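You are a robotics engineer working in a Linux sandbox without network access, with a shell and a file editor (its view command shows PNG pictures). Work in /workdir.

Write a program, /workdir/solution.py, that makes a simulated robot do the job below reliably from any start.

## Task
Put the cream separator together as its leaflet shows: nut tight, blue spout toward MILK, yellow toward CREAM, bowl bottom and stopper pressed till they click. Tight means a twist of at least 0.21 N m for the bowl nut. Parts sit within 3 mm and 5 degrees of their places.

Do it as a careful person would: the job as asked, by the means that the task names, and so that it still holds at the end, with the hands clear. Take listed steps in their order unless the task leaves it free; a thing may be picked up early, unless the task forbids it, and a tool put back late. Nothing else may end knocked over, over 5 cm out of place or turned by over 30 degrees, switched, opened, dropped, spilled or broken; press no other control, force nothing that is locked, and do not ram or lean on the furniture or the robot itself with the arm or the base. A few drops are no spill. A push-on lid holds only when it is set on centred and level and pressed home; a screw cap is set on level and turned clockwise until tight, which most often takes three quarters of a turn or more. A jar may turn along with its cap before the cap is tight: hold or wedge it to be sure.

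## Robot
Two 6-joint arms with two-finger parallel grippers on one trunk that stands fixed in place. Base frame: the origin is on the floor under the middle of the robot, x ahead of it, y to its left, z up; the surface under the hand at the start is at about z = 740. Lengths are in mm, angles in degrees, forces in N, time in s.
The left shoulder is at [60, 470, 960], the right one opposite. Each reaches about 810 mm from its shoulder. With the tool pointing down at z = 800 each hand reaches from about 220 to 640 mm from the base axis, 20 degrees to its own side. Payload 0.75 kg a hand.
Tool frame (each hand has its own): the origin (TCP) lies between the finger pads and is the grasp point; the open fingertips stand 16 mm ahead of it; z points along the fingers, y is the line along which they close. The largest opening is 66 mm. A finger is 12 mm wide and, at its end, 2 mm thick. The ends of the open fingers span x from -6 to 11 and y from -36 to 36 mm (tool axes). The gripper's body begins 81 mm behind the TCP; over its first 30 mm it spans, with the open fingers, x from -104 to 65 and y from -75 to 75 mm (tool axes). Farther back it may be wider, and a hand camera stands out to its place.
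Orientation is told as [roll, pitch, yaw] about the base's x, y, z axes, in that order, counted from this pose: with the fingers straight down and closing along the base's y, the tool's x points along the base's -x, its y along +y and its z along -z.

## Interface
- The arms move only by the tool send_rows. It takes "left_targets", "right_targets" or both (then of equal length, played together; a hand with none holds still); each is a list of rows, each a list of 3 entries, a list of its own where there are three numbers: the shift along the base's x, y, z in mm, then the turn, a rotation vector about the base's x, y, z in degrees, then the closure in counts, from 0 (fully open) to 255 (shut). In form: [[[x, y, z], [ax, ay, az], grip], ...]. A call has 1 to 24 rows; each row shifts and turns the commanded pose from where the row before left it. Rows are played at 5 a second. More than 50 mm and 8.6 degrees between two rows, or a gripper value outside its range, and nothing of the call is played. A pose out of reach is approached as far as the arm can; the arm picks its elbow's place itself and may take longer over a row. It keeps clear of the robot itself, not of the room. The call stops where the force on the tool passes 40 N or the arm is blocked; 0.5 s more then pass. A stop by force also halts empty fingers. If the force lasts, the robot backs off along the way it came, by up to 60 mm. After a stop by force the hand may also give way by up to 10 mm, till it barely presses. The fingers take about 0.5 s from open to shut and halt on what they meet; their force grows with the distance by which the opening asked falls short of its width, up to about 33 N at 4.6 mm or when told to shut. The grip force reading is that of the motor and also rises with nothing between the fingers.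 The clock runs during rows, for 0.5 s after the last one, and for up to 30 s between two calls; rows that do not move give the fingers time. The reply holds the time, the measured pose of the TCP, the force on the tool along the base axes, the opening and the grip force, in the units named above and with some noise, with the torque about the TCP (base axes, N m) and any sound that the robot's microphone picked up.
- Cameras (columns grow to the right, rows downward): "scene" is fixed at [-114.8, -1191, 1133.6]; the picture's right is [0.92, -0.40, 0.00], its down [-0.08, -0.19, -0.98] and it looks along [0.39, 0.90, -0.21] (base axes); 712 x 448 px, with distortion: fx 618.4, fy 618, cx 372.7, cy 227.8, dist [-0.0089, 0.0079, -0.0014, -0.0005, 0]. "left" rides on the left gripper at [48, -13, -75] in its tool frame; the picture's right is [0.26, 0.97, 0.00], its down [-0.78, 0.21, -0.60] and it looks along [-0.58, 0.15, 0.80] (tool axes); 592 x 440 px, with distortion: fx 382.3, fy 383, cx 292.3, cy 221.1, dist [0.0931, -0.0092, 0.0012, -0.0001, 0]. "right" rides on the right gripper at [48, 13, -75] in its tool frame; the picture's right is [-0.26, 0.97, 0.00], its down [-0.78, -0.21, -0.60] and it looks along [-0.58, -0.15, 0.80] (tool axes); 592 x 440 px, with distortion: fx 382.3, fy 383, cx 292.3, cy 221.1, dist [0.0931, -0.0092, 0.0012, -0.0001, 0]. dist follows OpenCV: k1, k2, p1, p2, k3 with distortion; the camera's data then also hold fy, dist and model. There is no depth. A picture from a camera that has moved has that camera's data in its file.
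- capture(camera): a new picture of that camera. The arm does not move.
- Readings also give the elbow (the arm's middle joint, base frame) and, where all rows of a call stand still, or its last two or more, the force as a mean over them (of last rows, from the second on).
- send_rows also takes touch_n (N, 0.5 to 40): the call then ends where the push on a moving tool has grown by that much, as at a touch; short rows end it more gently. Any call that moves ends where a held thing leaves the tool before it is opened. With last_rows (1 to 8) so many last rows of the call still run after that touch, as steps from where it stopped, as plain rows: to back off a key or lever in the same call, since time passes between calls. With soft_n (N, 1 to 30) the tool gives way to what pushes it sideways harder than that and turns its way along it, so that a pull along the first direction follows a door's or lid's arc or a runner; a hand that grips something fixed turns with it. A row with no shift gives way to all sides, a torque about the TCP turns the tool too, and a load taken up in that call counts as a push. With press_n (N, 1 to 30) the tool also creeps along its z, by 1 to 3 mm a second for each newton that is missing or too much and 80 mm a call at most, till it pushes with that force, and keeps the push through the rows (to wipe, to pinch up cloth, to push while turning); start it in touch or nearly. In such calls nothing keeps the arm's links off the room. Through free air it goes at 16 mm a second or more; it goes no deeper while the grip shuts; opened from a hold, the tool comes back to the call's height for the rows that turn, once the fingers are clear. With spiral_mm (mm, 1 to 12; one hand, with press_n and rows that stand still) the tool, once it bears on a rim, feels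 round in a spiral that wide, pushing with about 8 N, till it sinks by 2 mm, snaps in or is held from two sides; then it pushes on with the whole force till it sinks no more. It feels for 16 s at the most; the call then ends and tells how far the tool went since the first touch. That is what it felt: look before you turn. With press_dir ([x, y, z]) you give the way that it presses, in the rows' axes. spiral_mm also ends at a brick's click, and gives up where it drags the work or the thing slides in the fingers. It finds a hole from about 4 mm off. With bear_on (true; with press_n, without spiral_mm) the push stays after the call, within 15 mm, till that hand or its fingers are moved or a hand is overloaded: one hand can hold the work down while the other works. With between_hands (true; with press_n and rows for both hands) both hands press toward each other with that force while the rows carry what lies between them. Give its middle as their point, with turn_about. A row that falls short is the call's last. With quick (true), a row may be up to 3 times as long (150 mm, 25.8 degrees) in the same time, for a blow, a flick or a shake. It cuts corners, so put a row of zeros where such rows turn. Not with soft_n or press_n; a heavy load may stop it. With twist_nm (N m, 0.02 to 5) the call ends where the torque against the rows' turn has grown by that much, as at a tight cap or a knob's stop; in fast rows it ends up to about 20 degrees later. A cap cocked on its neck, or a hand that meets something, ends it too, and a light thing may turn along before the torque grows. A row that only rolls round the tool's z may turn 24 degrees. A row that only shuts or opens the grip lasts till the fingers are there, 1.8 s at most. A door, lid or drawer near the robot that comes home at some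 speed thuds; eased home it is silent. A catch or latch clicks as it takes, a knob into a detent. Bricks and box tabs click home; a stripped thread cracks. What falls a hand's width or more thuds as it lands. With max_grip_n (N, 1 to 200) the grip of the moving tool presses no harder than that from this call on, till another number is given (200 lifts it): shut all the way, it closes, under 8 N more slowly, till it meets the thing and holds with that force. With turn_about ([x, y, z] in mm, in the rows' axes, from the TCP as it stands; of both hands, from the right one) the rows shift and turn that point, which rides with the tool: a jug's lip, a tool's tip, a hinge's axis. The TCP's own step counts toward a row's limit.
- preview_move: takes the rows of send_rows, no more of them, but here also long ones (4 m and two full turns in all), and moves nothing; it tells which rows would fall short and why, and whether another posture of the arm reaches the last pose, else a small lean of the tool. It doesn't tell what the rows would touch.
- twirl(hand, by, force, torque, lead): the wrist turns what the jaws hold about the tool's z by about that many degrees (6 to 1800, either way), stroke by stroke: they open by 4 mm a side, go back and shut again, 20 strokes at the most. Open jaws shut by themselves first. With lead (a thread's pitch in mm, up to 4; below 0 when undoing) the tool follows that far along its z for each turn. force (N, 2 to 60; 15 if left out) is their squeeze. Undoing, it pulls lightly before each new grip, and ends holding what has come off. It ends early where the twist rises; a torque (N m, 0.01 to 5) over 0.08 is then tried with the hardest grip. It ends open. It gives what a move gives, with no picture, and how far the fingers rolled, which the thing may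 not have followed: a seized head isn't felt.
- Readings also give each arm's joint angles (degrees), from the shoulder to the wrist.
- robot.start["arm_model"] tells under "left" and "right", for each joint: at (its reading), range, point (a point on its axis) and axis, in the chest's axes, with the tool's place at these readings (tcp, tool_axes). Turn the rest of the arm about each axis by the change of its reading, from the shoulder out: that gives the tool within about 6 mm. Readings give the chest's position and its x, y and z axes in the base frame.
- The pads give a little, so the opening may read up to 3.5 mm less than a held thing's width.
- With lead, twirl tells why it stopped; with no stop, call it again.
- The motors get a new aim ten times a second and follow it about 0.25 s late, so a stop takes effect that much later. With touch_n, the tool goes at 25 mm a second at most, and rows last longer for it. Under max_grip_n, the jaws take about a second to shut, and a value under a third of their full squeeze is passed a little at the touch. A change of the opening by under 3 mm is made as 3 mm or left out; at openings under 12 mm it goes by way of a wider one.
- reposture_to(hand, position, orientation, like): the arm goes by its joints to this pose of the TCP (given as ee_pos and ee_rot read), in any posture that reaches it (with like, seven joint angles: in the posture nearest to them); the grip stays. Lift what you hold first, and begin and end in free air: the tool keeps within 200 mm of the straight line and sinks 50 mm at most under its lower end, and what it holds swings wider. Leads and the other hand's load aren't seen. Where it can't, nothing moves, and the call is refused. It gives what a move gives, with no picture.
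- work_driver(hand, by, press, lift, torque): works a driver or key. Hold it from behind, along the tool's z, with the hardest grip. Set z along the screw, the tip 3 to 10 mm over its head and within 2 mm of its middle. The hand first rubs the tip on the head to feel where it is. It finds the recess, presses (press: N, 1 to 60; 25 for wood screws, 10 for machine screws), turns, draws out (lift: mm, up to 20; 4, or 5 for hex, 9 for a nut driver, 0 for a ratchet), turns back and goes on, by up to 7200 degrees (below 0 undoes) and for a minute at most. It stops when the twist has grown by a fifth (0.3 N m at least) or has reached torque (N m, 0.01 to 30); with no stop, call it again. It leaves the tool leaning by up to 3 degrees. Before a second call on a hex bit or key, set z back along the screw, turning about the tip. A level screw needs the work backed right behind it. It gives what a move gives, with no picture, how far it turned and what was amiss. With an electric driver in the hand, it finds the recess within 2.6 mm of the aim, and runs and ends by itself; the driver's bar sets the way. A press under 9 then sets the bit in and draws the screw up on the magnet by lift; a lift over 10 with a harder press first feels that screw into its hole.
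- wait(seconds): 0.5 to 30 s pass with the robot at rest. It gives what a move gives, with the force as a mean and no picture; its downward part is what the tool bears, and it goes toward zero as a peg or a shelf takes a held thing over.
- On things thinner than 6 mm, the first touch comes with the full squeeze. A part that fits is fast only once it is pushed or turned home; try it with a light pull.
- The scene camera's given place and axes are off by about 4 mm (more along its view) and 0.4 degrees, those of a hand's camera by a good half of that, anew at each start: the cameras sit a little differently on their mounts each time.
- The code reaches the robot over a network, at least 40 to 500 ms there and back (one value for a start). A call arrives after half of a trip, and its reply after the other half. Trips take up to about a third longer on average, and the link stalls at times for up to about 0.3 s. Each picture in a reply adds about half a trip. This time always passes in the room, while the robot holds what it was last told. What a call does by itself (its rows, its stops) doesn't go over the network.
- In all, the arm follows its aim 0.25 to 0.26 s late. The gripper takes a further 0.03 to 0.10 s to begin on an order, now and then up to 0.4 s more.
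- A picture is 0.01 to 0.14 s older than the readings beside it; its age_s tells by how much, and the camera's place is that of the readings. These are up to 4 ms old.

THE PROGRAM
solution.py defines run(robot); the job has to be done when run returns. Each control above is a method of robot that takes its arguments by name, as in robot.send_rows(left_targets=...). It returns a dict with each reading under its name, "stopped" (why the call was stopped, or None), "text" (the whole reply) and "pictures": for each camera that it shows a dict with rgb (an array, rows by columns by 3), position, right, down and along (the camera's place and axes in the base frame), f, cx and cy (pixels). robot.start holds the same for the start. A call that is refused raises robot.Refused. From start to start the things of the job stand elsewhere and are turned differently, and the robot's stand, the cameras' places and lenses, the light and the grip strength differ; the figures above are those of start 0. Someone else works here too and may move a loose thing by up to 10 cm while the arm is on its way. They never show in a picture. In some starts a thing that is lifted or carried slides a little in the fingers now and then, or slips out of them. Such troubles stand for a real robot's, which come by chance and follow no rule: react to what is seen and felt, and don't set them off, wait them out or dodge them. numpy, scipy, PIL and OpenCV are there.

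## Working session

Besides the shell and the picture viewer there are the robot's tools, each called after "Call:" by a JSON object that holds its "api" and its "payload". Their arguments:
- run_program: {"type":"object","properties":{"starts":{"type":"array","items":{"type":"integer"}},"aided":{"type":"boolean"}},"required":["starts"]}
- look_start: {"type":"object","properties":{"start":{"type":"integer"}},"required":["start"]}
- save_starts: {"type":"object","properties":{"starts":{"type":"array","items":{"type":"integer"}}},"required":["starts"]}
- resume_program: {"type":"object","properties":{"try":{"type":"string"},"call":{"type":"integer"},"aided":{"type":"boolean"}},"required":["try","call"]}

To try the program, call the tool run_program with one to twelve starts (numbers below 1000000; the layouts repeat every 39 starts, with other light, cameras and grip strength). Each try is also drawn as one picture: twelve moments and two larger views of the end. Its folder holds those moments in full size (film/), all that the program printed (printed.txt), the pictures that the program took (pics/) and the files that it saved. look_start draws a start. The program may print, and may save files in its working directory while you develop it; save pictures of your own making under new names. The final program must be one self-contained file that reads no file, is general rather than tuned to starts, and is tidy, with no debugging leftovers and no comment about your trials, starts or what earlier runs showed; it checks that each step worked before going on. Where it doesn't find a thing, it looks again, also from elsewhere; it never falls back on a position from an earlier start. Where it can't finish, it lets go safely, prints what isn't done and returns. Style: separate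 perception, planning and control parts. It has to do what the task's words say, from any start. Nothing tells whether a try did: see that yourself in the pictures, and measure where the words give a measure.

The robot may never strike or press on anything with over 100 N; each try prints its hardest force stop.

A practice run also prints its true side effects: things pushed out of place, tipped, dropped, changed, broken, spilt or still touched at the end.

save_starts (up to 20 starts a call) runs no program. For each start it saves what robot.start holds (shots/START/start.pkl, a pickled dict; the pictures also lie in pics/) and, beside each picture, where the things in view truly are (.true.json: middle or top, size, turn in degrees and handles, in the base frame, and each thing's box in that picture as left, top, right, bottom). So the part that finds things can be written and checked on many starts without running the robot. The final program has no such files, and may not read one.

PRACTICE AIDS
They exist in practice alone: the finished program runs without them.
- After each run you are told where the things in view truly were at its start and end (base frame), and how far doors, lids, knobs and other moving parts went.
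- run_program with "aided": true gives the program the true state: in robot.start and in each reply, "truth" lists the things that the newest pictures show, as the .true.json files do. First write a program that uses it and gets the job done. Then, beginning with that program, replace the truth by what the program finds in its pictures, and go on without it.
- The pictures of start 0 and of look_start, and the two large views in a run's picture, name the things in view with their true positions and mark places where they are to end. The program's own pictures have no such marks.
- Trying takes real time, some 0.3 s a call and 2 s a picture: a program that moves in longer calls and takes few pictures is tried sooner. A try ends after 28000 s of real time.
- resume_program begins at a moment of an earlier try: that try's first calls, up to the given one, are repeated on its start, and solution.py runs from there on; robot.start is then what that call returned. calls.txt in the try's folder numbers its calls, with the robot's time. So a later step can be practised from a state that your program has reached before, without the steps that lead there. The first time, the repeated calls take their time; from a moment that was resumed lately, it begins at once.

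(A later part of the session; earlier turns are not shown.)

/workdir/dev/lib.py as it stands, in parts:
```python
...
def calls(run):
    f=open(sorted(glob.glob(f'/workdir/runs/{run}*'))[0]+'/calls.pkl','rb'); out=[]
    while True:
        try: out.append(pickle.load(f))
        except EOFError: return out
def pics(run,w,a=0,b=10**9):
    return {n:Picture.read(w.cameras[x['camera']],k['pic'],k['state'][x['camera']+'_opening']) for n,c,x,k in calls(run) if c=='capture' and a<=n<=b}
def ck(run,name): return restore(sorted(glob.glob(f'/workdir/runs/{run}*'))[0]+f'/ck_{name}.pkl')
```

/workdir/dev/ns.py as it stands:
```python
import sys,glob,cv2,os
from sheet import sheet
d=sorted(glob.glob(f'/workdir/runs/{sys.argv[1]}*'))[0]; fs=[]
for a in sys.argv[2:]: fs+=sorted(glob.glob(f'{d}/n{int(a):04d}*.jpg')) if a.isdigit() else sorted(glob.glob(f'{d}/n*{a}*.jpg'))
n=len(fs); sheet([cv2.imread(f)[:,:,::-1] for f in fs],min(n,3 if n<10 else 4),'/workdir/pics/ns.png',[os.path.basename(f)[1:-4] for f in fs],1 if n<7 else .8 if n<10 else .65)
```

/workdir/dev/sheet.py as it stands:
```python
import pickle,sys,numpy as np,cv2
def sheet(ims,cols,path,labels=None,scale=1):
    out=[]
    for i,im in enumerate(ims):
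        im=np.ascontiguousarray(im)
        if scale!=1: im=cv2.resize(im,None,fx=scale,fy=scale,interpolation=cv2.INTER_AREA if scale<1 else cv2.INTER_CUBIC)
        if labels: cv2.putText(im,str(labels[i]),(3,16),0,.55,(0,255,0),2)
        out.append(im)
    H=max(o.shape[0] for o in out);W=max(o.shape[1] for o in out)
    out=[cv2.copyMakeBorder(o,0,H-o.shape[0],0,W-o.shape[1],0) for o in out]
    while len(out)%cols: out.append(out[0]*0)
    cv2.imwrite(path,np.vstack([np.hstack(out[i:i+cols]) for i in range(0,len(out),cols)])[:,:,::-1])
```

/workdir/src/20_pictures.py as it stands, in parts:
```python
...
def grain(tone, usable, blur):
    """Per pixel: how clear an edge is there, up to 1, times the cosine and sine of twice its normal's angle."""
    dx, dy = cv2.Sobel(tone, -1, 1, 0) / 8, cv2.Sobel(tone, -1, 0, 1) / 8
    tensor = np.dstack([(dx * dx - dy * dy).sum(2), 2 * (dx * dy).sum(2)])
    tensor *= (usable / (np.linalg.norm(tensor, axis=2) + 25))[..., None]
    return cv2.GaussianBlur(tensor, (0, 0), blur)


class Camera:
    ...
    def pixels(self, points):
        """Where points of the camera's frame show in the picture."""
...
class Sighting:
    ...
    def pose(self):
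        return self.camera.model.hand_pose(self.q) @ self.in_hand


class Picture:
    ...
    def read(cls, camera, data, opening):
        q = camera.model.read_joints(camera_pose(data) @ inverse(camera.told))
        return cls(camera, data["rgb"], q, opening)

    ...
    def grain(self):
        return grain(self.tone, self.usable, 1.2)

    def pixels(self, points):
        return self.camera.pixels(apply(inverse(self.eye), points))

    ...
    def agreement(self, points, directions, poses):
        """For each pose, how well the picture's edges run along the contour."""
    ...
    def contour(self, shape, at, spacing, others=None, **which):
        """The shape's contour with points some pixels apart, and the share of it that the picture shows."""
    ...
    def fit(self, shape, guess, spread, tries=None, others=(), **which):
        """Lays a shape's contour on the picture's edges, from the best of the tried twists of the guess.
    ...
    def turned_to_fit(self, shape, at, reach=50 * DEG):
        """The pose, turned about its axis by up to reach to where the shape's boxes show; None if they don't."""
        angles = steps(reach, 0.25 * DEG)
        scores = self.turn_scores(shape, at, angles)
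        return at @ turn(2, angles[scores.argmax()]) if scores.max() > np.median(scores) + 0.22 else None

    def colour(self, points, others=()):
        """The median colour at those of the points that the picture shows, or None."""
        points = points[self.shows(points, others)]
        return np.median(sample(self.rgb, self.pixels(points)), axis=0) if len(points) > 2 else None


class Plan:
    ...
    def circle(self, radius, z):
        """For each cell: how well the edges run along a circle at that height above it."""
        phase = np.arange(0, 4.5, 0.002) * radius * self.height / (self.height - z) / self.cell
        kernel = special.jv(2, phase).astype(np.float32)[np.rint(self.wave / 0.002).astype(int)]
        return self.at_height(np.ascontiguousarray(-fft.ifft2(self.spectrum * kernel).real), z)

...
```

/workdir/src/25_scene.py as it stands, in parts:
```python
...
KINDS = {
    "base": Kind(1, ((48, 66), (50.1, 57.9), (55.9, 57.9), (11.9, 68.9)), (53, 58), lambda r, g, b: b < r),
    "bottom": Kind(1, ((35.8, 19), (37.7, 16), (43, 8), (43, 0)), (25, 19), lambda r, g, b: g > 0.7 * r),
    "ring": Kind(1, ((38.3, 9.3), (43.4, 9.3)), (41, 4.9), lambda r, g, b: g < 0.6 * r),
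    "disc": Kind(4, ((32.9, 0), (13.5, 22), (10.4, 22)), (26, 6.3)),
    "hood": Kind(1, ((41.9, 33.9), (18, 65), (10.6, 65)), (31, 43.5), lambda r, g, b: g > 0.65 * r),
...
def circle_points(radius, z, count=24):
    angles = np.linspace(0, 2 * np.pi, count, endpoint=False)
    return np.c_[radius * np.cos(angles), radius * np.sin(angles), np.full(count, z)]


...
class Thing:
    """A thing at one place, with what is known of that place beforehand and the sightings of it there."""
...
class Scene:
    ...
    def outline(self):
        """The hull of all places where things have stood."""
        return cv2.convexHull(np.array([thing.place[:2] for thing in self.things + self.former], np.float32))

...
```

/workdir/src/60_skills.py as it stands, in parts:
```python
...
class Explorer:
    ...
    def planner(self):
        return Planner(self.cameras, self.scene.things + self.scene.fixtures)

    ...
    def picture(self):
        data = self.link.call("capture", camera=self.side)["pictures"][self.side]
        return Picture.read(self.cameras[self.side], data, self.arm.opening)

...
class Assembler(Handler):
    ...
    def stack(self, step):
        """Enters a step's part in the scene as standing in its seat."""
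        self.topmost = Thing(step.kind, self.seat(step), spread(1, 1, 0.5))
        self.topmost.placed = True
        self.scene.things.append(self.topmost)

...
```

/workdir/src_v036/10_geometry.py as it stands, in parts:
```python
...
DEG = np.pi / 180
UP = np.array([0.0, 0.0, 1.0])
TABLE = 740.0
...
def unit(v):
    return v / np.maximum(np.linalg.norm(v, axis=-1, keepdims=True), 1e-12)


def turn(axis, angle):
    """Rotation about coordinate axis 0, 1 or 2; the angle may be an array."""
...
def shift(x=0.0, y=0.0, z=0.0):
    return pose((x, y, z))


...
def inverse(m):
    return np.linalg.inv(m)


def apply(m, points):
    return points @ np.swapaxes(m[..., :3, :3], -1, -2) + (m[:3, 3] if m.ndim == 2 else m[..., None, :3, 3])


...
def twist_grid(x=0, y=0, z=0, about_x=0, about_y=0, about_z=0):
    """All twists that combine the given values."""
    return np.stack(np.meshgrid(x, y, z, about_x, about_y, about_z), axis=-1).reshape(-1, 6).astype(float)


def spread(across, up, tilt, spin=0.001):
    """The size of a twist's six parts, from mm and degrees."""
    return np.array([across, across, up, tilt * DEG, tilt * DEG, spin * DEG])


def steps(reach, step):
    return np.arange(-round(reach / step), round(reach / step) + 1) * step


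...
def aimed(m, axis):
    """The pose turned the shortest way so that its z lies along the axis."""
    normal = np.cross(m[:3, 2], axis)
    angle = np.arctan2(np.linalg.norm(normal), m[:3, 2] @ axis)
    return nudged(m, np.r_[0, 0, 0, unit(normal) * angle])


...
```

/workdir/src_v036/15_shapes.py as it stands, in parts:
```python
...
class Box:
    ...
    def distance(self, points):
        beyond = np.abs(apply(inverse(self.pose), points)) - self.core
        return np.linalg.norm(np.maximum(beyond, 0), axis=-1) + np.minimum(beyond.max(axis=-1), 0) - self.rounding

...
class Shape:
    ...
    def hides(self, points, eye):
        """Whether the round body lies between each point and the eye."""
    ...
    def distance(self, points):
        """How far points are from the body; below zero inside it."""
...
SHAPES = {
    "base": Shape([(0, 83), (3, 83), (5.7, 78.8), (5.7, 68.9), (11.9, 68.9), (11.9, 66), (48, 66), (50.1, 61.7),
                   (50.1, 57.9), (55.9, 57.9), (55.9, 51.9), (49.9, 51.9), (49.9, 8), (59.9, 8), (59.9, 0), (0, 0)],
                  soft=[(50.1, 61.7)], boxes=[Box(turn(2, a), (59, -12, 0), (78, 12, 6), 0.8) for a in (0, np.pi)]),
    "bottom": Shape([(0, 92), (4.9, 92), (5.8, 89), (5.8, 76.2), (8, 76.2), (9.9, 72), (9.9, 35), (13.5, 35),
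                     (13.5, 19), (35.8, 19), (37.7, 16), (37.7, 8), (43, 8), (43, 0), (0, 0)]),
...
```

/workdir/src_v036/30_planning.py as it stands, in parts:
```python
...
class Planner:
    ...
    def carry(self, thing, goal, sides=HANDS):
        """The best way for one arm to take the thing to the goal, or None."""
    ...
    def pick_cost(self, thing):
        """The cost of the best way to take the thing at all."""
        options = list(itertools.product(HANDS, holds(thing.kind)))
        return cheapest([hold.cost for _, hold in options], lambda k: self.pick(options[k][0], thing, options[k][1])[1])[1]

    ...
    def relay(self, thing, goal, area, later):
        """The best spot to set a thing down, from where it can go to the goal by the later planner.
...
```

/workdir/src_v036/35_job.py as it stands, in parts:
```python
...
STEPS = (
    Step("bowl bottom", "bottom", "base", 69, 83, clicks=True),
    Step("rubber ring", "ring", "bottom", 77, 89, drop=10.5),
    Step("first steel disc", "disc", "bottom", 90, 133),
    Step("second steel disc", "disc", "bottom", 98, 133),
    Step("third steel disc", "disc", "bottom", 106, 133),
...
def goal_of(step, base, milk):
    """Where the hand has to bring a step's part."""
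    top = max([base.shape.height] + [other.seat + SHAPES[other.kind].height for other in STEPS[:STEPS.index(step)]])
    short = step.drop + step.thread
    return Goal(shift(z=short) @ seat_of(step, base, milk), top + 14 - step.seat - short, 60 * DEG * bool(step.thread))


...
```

```bash
cd /workdir; cat > dev/ns2.py <<'E'
import sys,glob,cv2,os
from sheet import sheet
fs=[]
for a in sys.argv[1:]:
    r,n=a.split(':'); d=sorted(glob.glob(f'/workdir/runs/{r}*'))[0]
    for k in n.split(','): fs+=sorted(glob.glob(f'{d}/n{int(k):04d}*.jpg'))[-1:]
n=len(fs); sheet([cv2.imread(f)[:,:,::-1] for f in fs],min(n,3 if n<10 else 4),'/workdir/pics/ns.png',[f.split('/')[-2][4:]+' '+os.path.basename(f)[1:-4] for f in fs],1 if n<7 else .8 if n<10 else .65)
E
python dev/ns2.py 037_start196:674,676,678 037_start199:762,768,770 037_start201:83,85,87; cat dev/t61.py
```

```text
from lib import *
# where slips came: hand path of the stopped call
for d in sorted(glob.glob('/workdir/runs/03[67]_*')):
    run=os.path.basename(d); C=calls(run); L=open(d+'/notes.txt').read().split('\n')
    for n,c,a,k in C:
        if c=='send_rows' and k['stopped'] and 'left the tool' in k['stopped']:
            s='right' if 'right_targets' in a else 'left'
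            step=[l for l in L if '] ====' in l and int(l[1:l.index(']')])<=n][-1].split('==== ')[1]
            print(run[-3:],step,n,k['stopped'][11:17],'of',len(a[s+'_targets']),np.array(k[s+'_ee_pos'])-[0,0,740],k.get('heard'))
```

View /workdir/pics/ns.png

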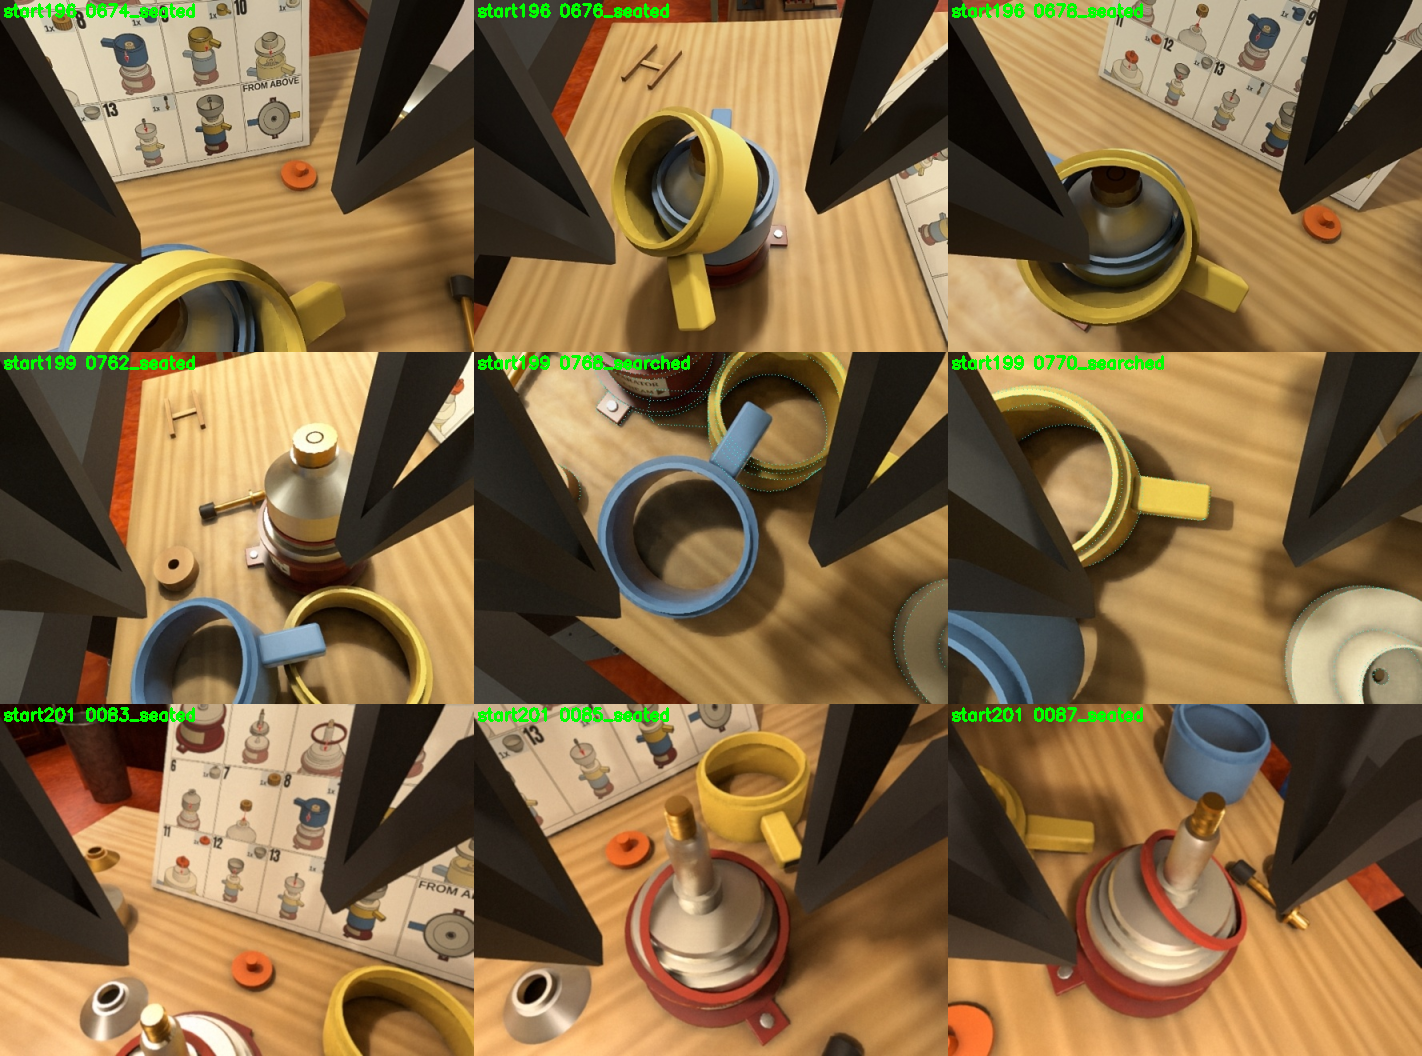

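```bash
cd /workdir
cp -r src src_v037
cat > dev/astray.py <<'E'
def conic_terms(rays):
    x, y = rays[:, 0], rays[:, 1]
    return np.stack([x * x, 2 * x * y, y * y, 2 * x, 2 * y, np.ones(len(x))], axis=1)


def rim_cones(picture):
    """The cones, from the eye, along which the picture's edges run for much of a turn: the best first."""
    camera = picture.camera
    dx, dy = (cv2.Sobel(picture.tone, -1, *order) for order in ((1, 0), (0, 1)))
    edges = cv2.Canny(dx.astype(np.int16), dy.astype(np.int16), 14, 32, L2gradient=True) * (picture.usable > 0)
    rows, columns = np.nonzero(edges)
    index = np.zeros(edges.shape, int)
    index[rows, columns] = np.arange(len(rows))
    lens = np.c_[np.diag([*camera.focal, 0])[:, :2], [*camera.centre, 1]]
    rays = cv2.undistortPoints(np.c_[columns, rows].astype(float), lens, np.array(camera.distortion))[:, 0]
    rays = np.c_[rays, np.ones(len(rays))]
    normals = np.exp(0.5j * np.angle(picture.grain[rows, columns] @ [1, 1j]))
    chains = [index[chain[:, 0, 1], chain[:, 0, 0]] for chain in cv2.findContours(edges, cv2.RETR_LIST, cv2.CHAIN_APPROX_NONE)[0]]
    arcs = [chain[k:k + count] for count in (200, 140, 100, 70, 50) for chain in chains for k in range(0, len(chain) - count, count // 3)]
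    free, found = np.ones(len(rays), bool), []
    for arc in arcs:
        if free[arc].mean() < 0.4 or abs(np.mean(normals[arc] ** 2)) > 0.8:
            continue
        near = arc
        for done in range(6):
            (x, y), sizes, angle = cv2.fitEllipseAMS(rays[near, :2].astype(np.float32) * 400)
            if not 10 < min(sizes) < max(sizes) < min(600, 5 * min(sizes)):
                break
            local = np.diag([800 / sizes[0], 800 / sizes[1], 1]) @ inverse(shift(x / 400, y / 400) @ turn(2, angle * DEG))[np.ix_([0, 1, 3], [0, 1, 3])]
            cone = local.T @ np.diag([1, 1, -1]) @ local
            slope = rays @ cone
            across = slope[:, 0] + 1j * slope[:, 1]
            off = np.abs((slope * rays).sum(axis=1) / across) * camera.focal[0] / 2
            if done == 0 and np.mean(off[arc]) > 0.6:
                break
            near = np.flatnonzero((off < (2.5 if done < 4 else 1.2)) & (np.abs((across / normals).imag) < 0.25 * np.abs(across)))
            if len(near) < 30:
                break
        else:
            free[near] = False
            flat = rays[near] @ local.T
            found.append((len(np.unique(np.arctan2(flat[:, 1], flat[:, 0]) // (5 * DEG))) / 72, cone))
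    return [cone for share, cone in sorted(found, key=lambda f: -f[0]) if share > 0.3]


def circle_poses(cone):
    """The two ways in which a circle of radius 1 fits a cone, each facing either way."""
    (low, middle, high), axes = np.linalg.eigh(cone)
    ahead = np.sqrt((middle - low) / (high - low)) * axes[:, 0] * np.sign(axes[2, 0])
    for aside in np.sqrt((high - middle) / (high - low)) * np.outer((1, -1), axes[:, 2]):
        for way in (1, -1):
            yield aimed(pose((low * aside + high * ahead) / np.sqrt(-low * high)), way * (aside + ahead))
E
cat > dev/t67.py <<'E'
from lib import *
exec(open('astray.py').read())
ims=[];lab=[]
for run,k,ns in (('037_start196',9,(674,676,678)),('037_start199',8,(762,768,770)),('037_start201',1,(83,85,87))):
    w=ck(run,f'step{k}'); P=pics(run,w,ns[0],ns[-1])
    for n in ns:
        p=P[n]; t=time.time(); C=rim_cones(p); t=time.time()-t
        im=p.rgb.astype(np.uint8).copy()
        for c in C:
            at=next(circle_poses(c))
            for u,v in p.camera.pixels(apply(at,circle_points(1,0,120))*200): cv2.circle(im,(int(round(u)),int(round(v))),0,(0,255,255),-1)
        ims.append(im[::-1,::-1]); lab.append(f'{n} {len(C)} {t:.2f}')
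sheet(ims,3,'/workdir/pics/ns.png',lab,1)
E
cd dev; export OMP_NUM_THREADS=1; python t67.py
```

```text
(no output)
```

View /workdir/pics/ns.png

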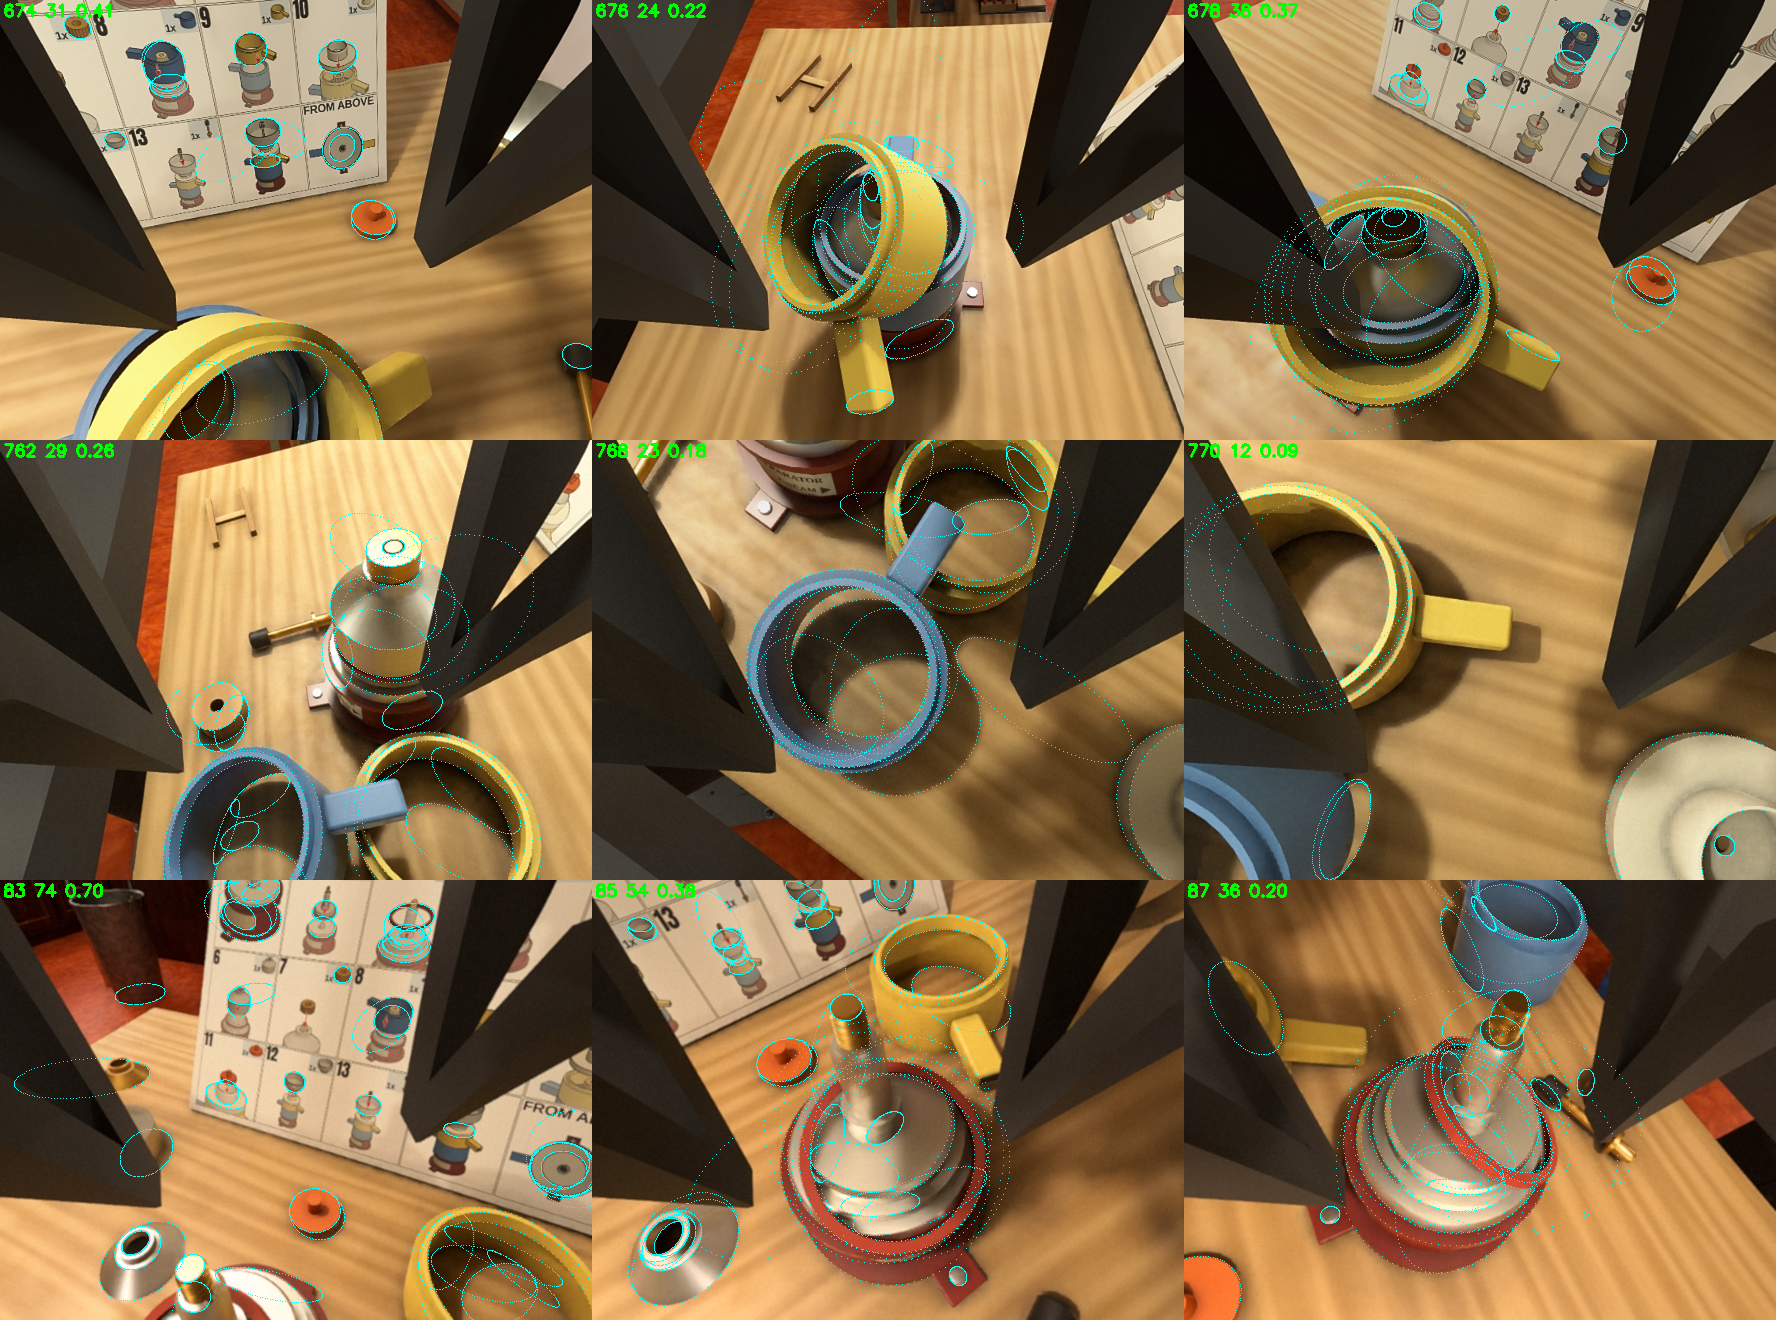

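```bash
cd /workdir; cat >> dev/astray.py <<'E'


def clearance(shape, poses, others):
    """For each pose, how far a round body is from the table and the other things; below zero if it cuts into one."""
    points = apply(poses, np.vstack([circle_points(r, z, 16) for r, z in shape.outline]))
    return np.min([points[..., 2] - TABLE] + [other.shape.distance(apply(inverse(other.pose), points))
                                               for other in others], axis=(0, -1))


def find_astray(picture, kind, others):
    """Sights a round part by its rims, whichever way it lies on the table or on other things; or None."""
    shape, eye = SHAPES[kind], picture.eye
    guesses = np.array([eye @ pose(r * circle[:3, 3], circle) @ shift(z=-z) for cone in rim_cones(picture)
                        for circle in circle_poses(cone) for r, z in shape.rims if r > 0.5 * shape.girth]).reshape(-1, 4, 4)
    n0=len(guesses)
    guesses = guesses[np.abs(clearance(shape, guesses, others) - 3) < 15]
    scores = []
    for guess in guesses:
        points, directions, share = picture.contour(shape, guess, 9, (), boxes=False)
        scores.append(picture.agreement(points, directions, guess[None])[0] * min(share / 0.6, 1))
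    found = []
    for guess in guesses[np.argsort(scores)[::-1][:10]]:
        for reach in (1.5, 0.75):
            seen = picture.fit(shape, guess, spread(6, 6, 6), twist_grid(*[steps(reach, reach)] * 3, *[steps(reach, reach) * 2 * DEG] * 2), others, boxes=False)
            guess = guess if seen is None else seen.pose
        if seen is not None:
            middles = (shape.outline[1:] + shape.outline[:-1]) / 2
            points = np.vstack([circle_points(r, z, int(r / 2) + 1) for r, z in middles])
            points = points[~shape.hides(points, apply(inverse(seen.pose), eye[:3, 3]))]
            seen.colour = picture.colour(apply(seen.pose, points), others)
            found.append((seen, clearance(shape, seen.pose[None], others)[0], seen.colour is not None and KINDS[kind].colour(*seen.colour)))
    return sorted(found, key=lambda f: -f[0].support), n0, len(guesses)
E
cat > dev/t68.py <<'E'
from lib import *
exec(open('astray.py').read())
ims=[];lab=[]
for run,k,a in (('037_start196',9,674),('037_start199',8,762),('037_start201',1,83),('026_start88',1,0)):
    w=ck(run,f'step{k}'); kind=STEPS[k].kind
    if not a: a=[n for n,c,x,r in calls(run) if r.get('stopped')][0]
    P=pics(run,w,a,a+24)
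    others=[t for t in w.scene.things if t.kind!=kind]
    for n,p in P.items():
        t=time.time(); F,n0,n1=find_astray(p,kind,others); t=time.time()-t
        F=[f for f in F if f[2] and f[0].share>.3]
        print(run,n,n0,n1,'%.1fs'%t,*['| s%.2f sh%.2f c%.1f'%(s.support,s.share,c)+str((s.pose[:3,3]-[0,0,740]).round(0))+str(s.pose[:3,2].round(2)) for s,c,ok in F[:1]+[f for f in F if np.linalg.norm((f[0].pose-F[0][0].pose)[:3,2:]*[20,1])>5][:1]])
E
cd dev; export OMP_NUM_THREADS=1; python t68.py
```

```text
037_start196 674 992 93 1.3s | s0.85 sh0.41 c-1.6[416. -57. 117.][-0.53 -0.35  0.77] | s0.55 sh0.34 c-2.1[392. -73. 152.][ 0.53  0.36 -0.77]
037_start196 676 768 311 1.3s | s0.80 sh0.93 c-1.9[415. -57. 117.][-0.53 -0.35  0.77] | s0.59 sh0.72 c-1.9[380. -62. 136.][ 0.53  0.35 -0.77]
037_start196 678 1216 289 1.5s | s0.79 sh0.75 c-1.7[415. -56. 116.][-0.53 -0.35  0.77] | s0.62 sh0.52 c-2.2[392. -69. 136.][ 0.54  0.36 -0.76]
037_start196 680 320 0 0.1s
037_start196 682 128 4 0.3s | s0.10 sh0.77 c-7.0[ 380. -116.   63.][ 0.54  0.76 -0.37] | s0.09 sh0.73 c-11.2[ 382. -117.   55.][ 0.52  0.79 -0.32]
037_start196 684 320 28 0.6s | s0.28 sh0.48 c-2.9[421. -49.  66.][ 0.04 -0.08  1.  ] | s0.25 sh0.33 c-6.7[429. -53.  92.][-0.17 -0.63  0.76]
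037_start196 686 256 1 0.1s
037_start196 689 32 0 0.1s
037_start196 692 32 0 0.0s
037_start196 694 64 0 0.0s
037_start196 697 416 0 0.1s
037_start199 762 928 187 1.1s | s0.78 sh0.62 c-0.7[ 308. -219.   10.][-0.18 -0.01  0.98] | s0.48 sh0.62 c-10.3[ 294. -218.   64.][ 0.24 -0.02 -0.97]
037_start199 764 896 5 0.4s
037_start199 766 1760 116 1.3s
037_start199 768 736 250 1.2s | s0.75 sh0.94 c-1.0[ 309. -219.   10.][-0.18 -0.01  0.98] | s0.43 sh0.97 c-5.1[ 291. -211.   11.][ 0.22 -0.2   0.96]
037_start199 770 384 98 0.8s
037_start199 772 864 120 0.9s
037_start199 774 384 81 0.7s
037_start199 776 928 86 1.0s | s0.68 sh0.73 c-0.7[ 308. -219.   10.][-0.18 -0.01  0.98] | s0.38 sh0.84 c-7.3[ 298. -220.   65.][ 0.18  0.02 -0.98]
037_start199 778 416 19 0.6s
037_start199 780 704 153 0.8s | s0.89 sh0.38 c-0.9[ 308. -219.   10.][-0.18 -0.01  0.98] | s0.58 sh0.37 c-6.0[ 298. -220.   67.][ 0.18  0.01 -0.98]
037_start199 782 224 0 0.1s
037_start199 784 608 0 0.2s
037_start199 786 640 91 0.9s
037_start201 83 1200 88 1.2s | s0.31 sh1.00 c9.9[1208.  342.   48.][0.88 0.1  0.46] | s0.30 sh1.00 c10.9[1212.  343.   51.][-0.88 -0.1  -0.47]
037_start201 85 864 203 1.1s | s0.69 sh0.80 c-6.7[ 407. -149.   80.][-0.27  0.25  0.93] | s0.69 sh0.79 c-5.7[ 405. -147.   85.][ 0.28 -0.25 -0.93]
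037_start201 87 576 204 0.9s | s0.39 sh0.90 c4.6[ 441. -137.  106.][-0.22 -0.12 -0.97] | s0.39 sh0.92 c-8.7[ 443. -134.   93.][0.54 0.49 0.68]
037_start201 89 576 110 0.7s | s0.51 sh0.58 c5.9[ 413. -131.  117.][-0.02 -0.18 -0.98] | s0.46 sh0.65 c3.3[ 413. -131.  111.][-0.09 -0.02 -1.  ]
037_start201 91 144 62 0.6s | s0.48 sh0.42 c5.1[ 419. -173.  105.][ 0.06  0.21 -0.98] | s0.46 sh0.46 c4.6[ 419. -172.   99.][-0.01 -0.21  0.98]
037_start201 93 496 138 0.7s | s0.85 sh0.53 c-0.4[ 405. -149.   81.][-0.54  0.04  0.84] | s0.85 sh0.52 c-0.7[ 403. -149.   85.][ 0.53 -0.03 -0.85]
037_start201 95 336 68 0.6s | s0.45 sh0.48 c9.3[ 536. -271.   68.][-0.   -0.02 -1.  ] | s0.44 sh0.46 c3.9[ 536. -271.   69.][-0.1   0.28  0.96]
037_start201 97 96 0 0.1s
037_start201 99 144 36 0.5s
037_start201 102 368 12 0.5s
037_start201 105 704 64 0.7s
037_start201 107 752 40 0.6sTraceback (most recent call last):
  File "/workdir/dev/t68.py", line 6, in <module>
    if not a: a=[n for n,c,x,r in calls(run) if r.get('stopped')][0]
                ~~~~~~~~~~~~~~~~~~~~~~~~~~~~~~~~~~~~~~~~~~~~~~~~~^^^
IndexError: list index out of range
```

```bash
cd /workdir; grep -n "ring\|TROUBLE" runs/026_start88/notes.txt | head -5; cat > dev/t69.py <<'E'
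from lib import *
exec(open('astray.py').read())
for run,k,n in (('037_start196',9,676),('037_start199',8,768),('037_start201',1,93)):
    w=ck(run,f'step{k}'); kind=STEPS[k].kind
    p=pics(run,w,n,n)[n]
    others=[t for t in w.scene.things if t.kind!=kind]
    F=[f for f in find_astray(p,kind,others)[0] if f[2] and f[0].pose[2,2]>0]
    at=F[0][0].pose
    if SHAPES[kind].boxes: at=p.turned_to_fit(SHAPES[kind],at,np.pi)
    th=Thing(kind,at,None)
    for mix in (0,.5,1,1.5):
        way=unit(UP*(1-mix)+mix*at[:3,2])
        print(run,mix,clearance(th.shape,np.array([pose(way*d)@at for d in range(0,100,8)]),others).round(1))
    w.scene.things=others+[th]
    goal=goal_of(STEPS[k],w.base,w.milk); t=time.time(); c=w.planner.carry(th,goal)
    print(c and (c.cost,c.side,c.grip.wide,(at@c.pick)[:3,2:].T), w.planner.pick_cost(th), time.time()-t)
    r=w.planner.relay(th,goal,w.area,w.planner); print('relay',r and r[0])
E
cd dev; export OMP_NUM_THREADS=1; python t69.py; cd ..; python dev/ns.py 037_start198 searched | true; ls runs/037_start198/n*.jpg | tail -120 | head -12; grep -n "stopper" -A40 runs/037_start198/notes.txt | grep -v "before grip" | tail -n +1 | cut -c1-180 | sed -n '/==== stopper/,+40p'
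```

```text
37:[84] ==== rubber ring 
39:[84] move kind=ring start=[307.06 149.7  749.14] to=[290.87 -10.56 740.  ] side=left cost=0.03
76:[160] TROUBLE why=the part doesn't show in its seat
87:[166] search missing=['ring', 'holder'] spot=[305. -95. 745.]
88:[168] searched missing=['ring']
037_start196 0 [-1.6 -1.6 -1.6 -1.6 -0.1  4.7  9.8 16.4 23.9 31.6 38.4 39.8 42.7]
037_start196 0.5 [-1.6  1.1  3.8  6.6  9.3 13.2 19.7 27.  33.6 40.8 48.  56.  65.5]
037_start196 1 [-1.6  2.8  0.9  5.6 11.8 18.1 24.1 30.4 37.1 43.8 51.3 59.2 66.6]
037_start196 1.5 [-1.6  2.4 -2.2  0.9  5.3  9.8 15.1 21.1 27.7 34.9 42.3 49.9 57.9]
(np.float64(0.9754692799873276), 'right', 22, array([[   0.46,    0.35,   -0.82],
       [ 398.26, -118.5 ,  878.27]])) 0.7826291516879422 0.20819950103759766
relay 0.8585620834287397
037_start199 0 [-1.  -1.  -1.  -2.2  3.   7.8 15.4 23.3 31.2 39.  47.  55.  63. ]
037_start199 0.5 [-1.  -1.7 -1.4 -0.6  5.9  9.7 16.6 24.3 32.1 40.  48.1 56.2 64.3]
037_start199 1 [-1.  -1.4 -0.1  1.6  6.3 12.5 18.5 25.8 33.5 41.1 49.4 57.9 66.4]
037_start199 1.5 [-1.  -0.9  1.5  3.6  7.6 14.8 20.8 27.7 35.2 42.9 51.  59.8 68.8]
(np.float64(0.8265671313452383), 'right', 22, array([[   0.18,   -0.08,   -0.98],
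       [ 344.64, -217.5 ,  817.41]])) 0.058218947124662024 0.08991646766662598
relay 1.1202421336382613
037_start201 0 [-0.4  3.3  3.3  3.3  3.3  4.6  7.6  7.9 11.2 15.8 22.4 29.7 37.3]
037_start201 0.5 [-0.4  1.4 -0.5 -1.9 -2.6 -2.7  1.4  1.6  3.5 10.1 17.8 25.6 33.6]
037_start201 1 [-0.4 -0.4 -2.6 -3.1 -2.4 -1.5  2.4  8.5 12.5 17.5 23.5 30.4 37.7]
037_start201 1.5 [-0.4 -1.4 -3.1 -2.2 -0.6  3.9  8.9 14.1 20.6 28.1 35.1 41.2 47.9]
(np.float64(0.39034366584185404), 'right', 22, array([[   0.54,   -0.04,   -0.84],
       [ 428.26, -118.92,  835.44]])) 0.38577713165321903 0.449739933013916
relay 0.3915411778258461
runs/037_start198/n0836_searched.jpg
runs/037_start198/n0838_seated.jpg
runs/037_start198/n0840_seated.jpg
runs/037_start198/n0842_seated.jpg
runs/037_start198/n0844_searched.jpg
runs/037_start198/n0847_searched.jpg
runs/037_start198/n0850_searched.jpg
runs/037_start198/n0853_searched.jpg
runs/037_start198/n0857_searched.jpg
runs/037_start198/n0860_searched.jpg
runs/037_start198/n0863_searched.jpg
runs/037_start198/n0866_searched.jpg
405:[726] ==== stopper 
406-[726] plan direct=5.11 relay=4.14 side=left tilt=65.00
409-[735] at grip miss=[ 0.26 -0.43 -0.06  0.21  0.03  0.11]
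410-[736] closed miss=[-0.25 -0.96 -0.74  0.12 -0.02 -0.19] opening=18.80 width=18.40 f=[-2.2  2.   1.9]
411-[738] held scores=[0.3  0.34] moved=[-1.03  0.42  2.09  2.54  1.44 -0.46]
412-[741] held scores=[0.25 0.33] moved=[-2.66 11.68 -3.53  6.75  1.62  0.02]
413-[741] TROUBLE why=the part doesn't show in the hand
414-[744] held scores=[0.26 0.31] moved=[-2.41 11.79 -3.67  6.91  1.39  0.06]
415-[750] near support=0.24 share=0.98 off=[ 1.5  -1.04  0.05  3.52 -4.31  0.  ]
416-[750] seated off=None
417-[752] near support=0.24 share=1.00 off=[-0.92 -1.16  1.02  3.8  -4.68  0.  ]
418-[752] seated off=None
419-[756] near support=0.07 share=1.00 off=[-0.58 -2.46 -0.07 -5.23 -4.13  0.  ]
420-[756] seated off=None
421:[756] search missing=['stopper'] spot=[ 480. -170.  745.]
422:[759] searched missing=['stopper']
423:[759] search missing=['stopper'] spot=[405.   5. 745.]
424:[762] searched missing=['stopper']
425:[762] search missing=['stopper'] spot=[ 330. -170.  745.]
426:[765] searched missing=['stopper']
427:[765] search missing=['stopper'] spot=[530. -70. 745.]
428:[767] searched missing=['stopper']
429:[767] search missing=['stopper'] spot=[305. -20. 745.]
430:[770] searched missing=['stopper']
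431:[770] search missing=['stopper'] spot=[ 380. -420.  745.]
432:[773] searched missing=['stopper']
433:[773] search missing=['stopper'] spot=[ 280. -245.  745.]
434:[775] searched missing=['stopper']
435:[775] search missing=['stopper'] spot=[ 655. -420.  745.]
436:[777] searched missing=['stopper']
437:[777] search missing=['stopper'] spot=[ 480. -270.  745.]
438:[779] searched missing=['stopper']
439:[779] search missing=['stopper'] spot=[530.  55. 745.]
440:[782] searched missing=['stopper']
441:[782] search missing=['stopper'] spot=[280. 280. 745.]
442:[784] searched missing=['stopper']
443:[784] search missing=['stopper'] spot=[580. -45. 745.]
444:[786] searched missing=['stopper']
445:[786] search missing=['stopper'] spot=[605. 205. 745.]
446:[788] searched missing=['stopper']
447:[788] search missing=['stopper'] spot=[430. 130. 745.]
```

```bash
cd /workdir; python dev/ns.py 037_start198 738 741 744 750 752 756
```

```text
(no output)
```

View /workdir/pics/ns.png

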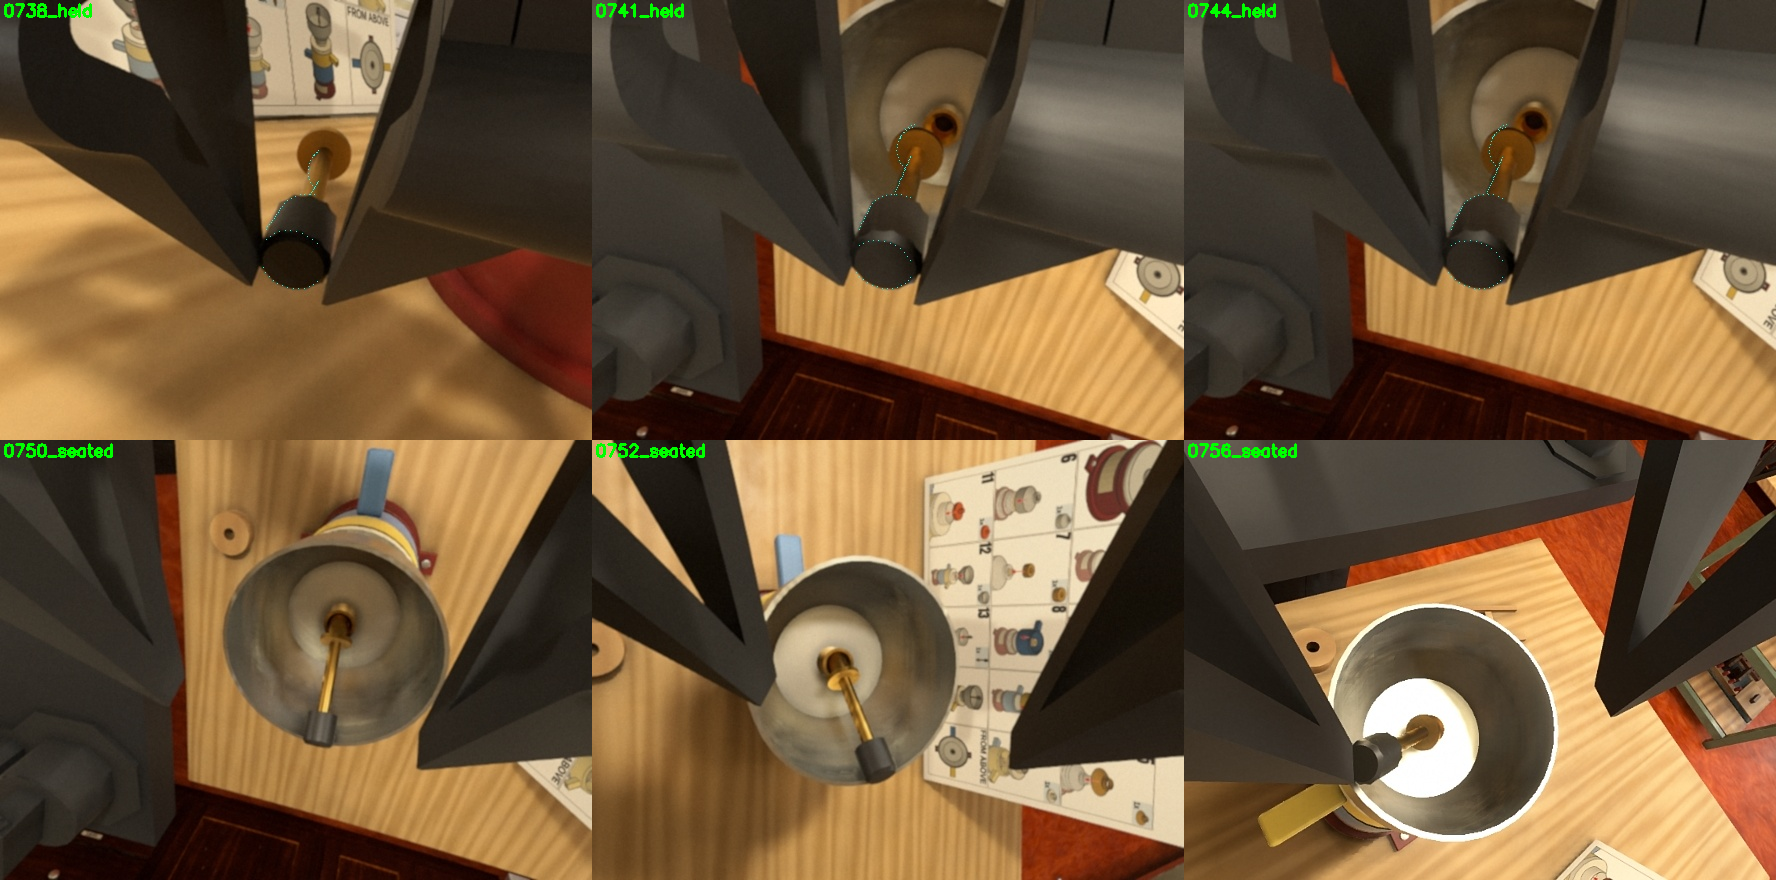

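```bash
cd /workdir/dev; cat > t70.py <<'E'
from lib import *
ims=[];lab=[]
for run in ('037_start198','037_start197'):
    w=ck(run,'step13'); P=pics(run,w); seen=set()
    for n,p in P.items():
        key=(p.camera is w.cameras['left'],int(np.digitize(p.opening,[7,14,19.5,24,40,60])))
        if key in seen or key[1] in(3,5) or p.opening is None: continue
        if run[-1]=='7' and key[1] not in (2,): continue
        if key[1]==2 and n<600: continue
        seen.add(key); im=p.rgb.astype(np.uint8).copy(); im=(255*(im/255)**.6).astype(np.uint8)
        cs=cv2.findContours((p.usable>0).astype(np.uint8),cv2.RETR_LIST,cv2.CHAIN_APPROX_NONE)[0]
        cv2.drawContours(im,cs,-1,(0,255,0),1); ims.append(im[::-1,::-1]); lab.append(f'{n} L{key[0]} {p.opening}')
sheet(ims,3,'/workdir/pics/ns.png',lab,1)
E
python t70.py
```

```text
(no output)
```

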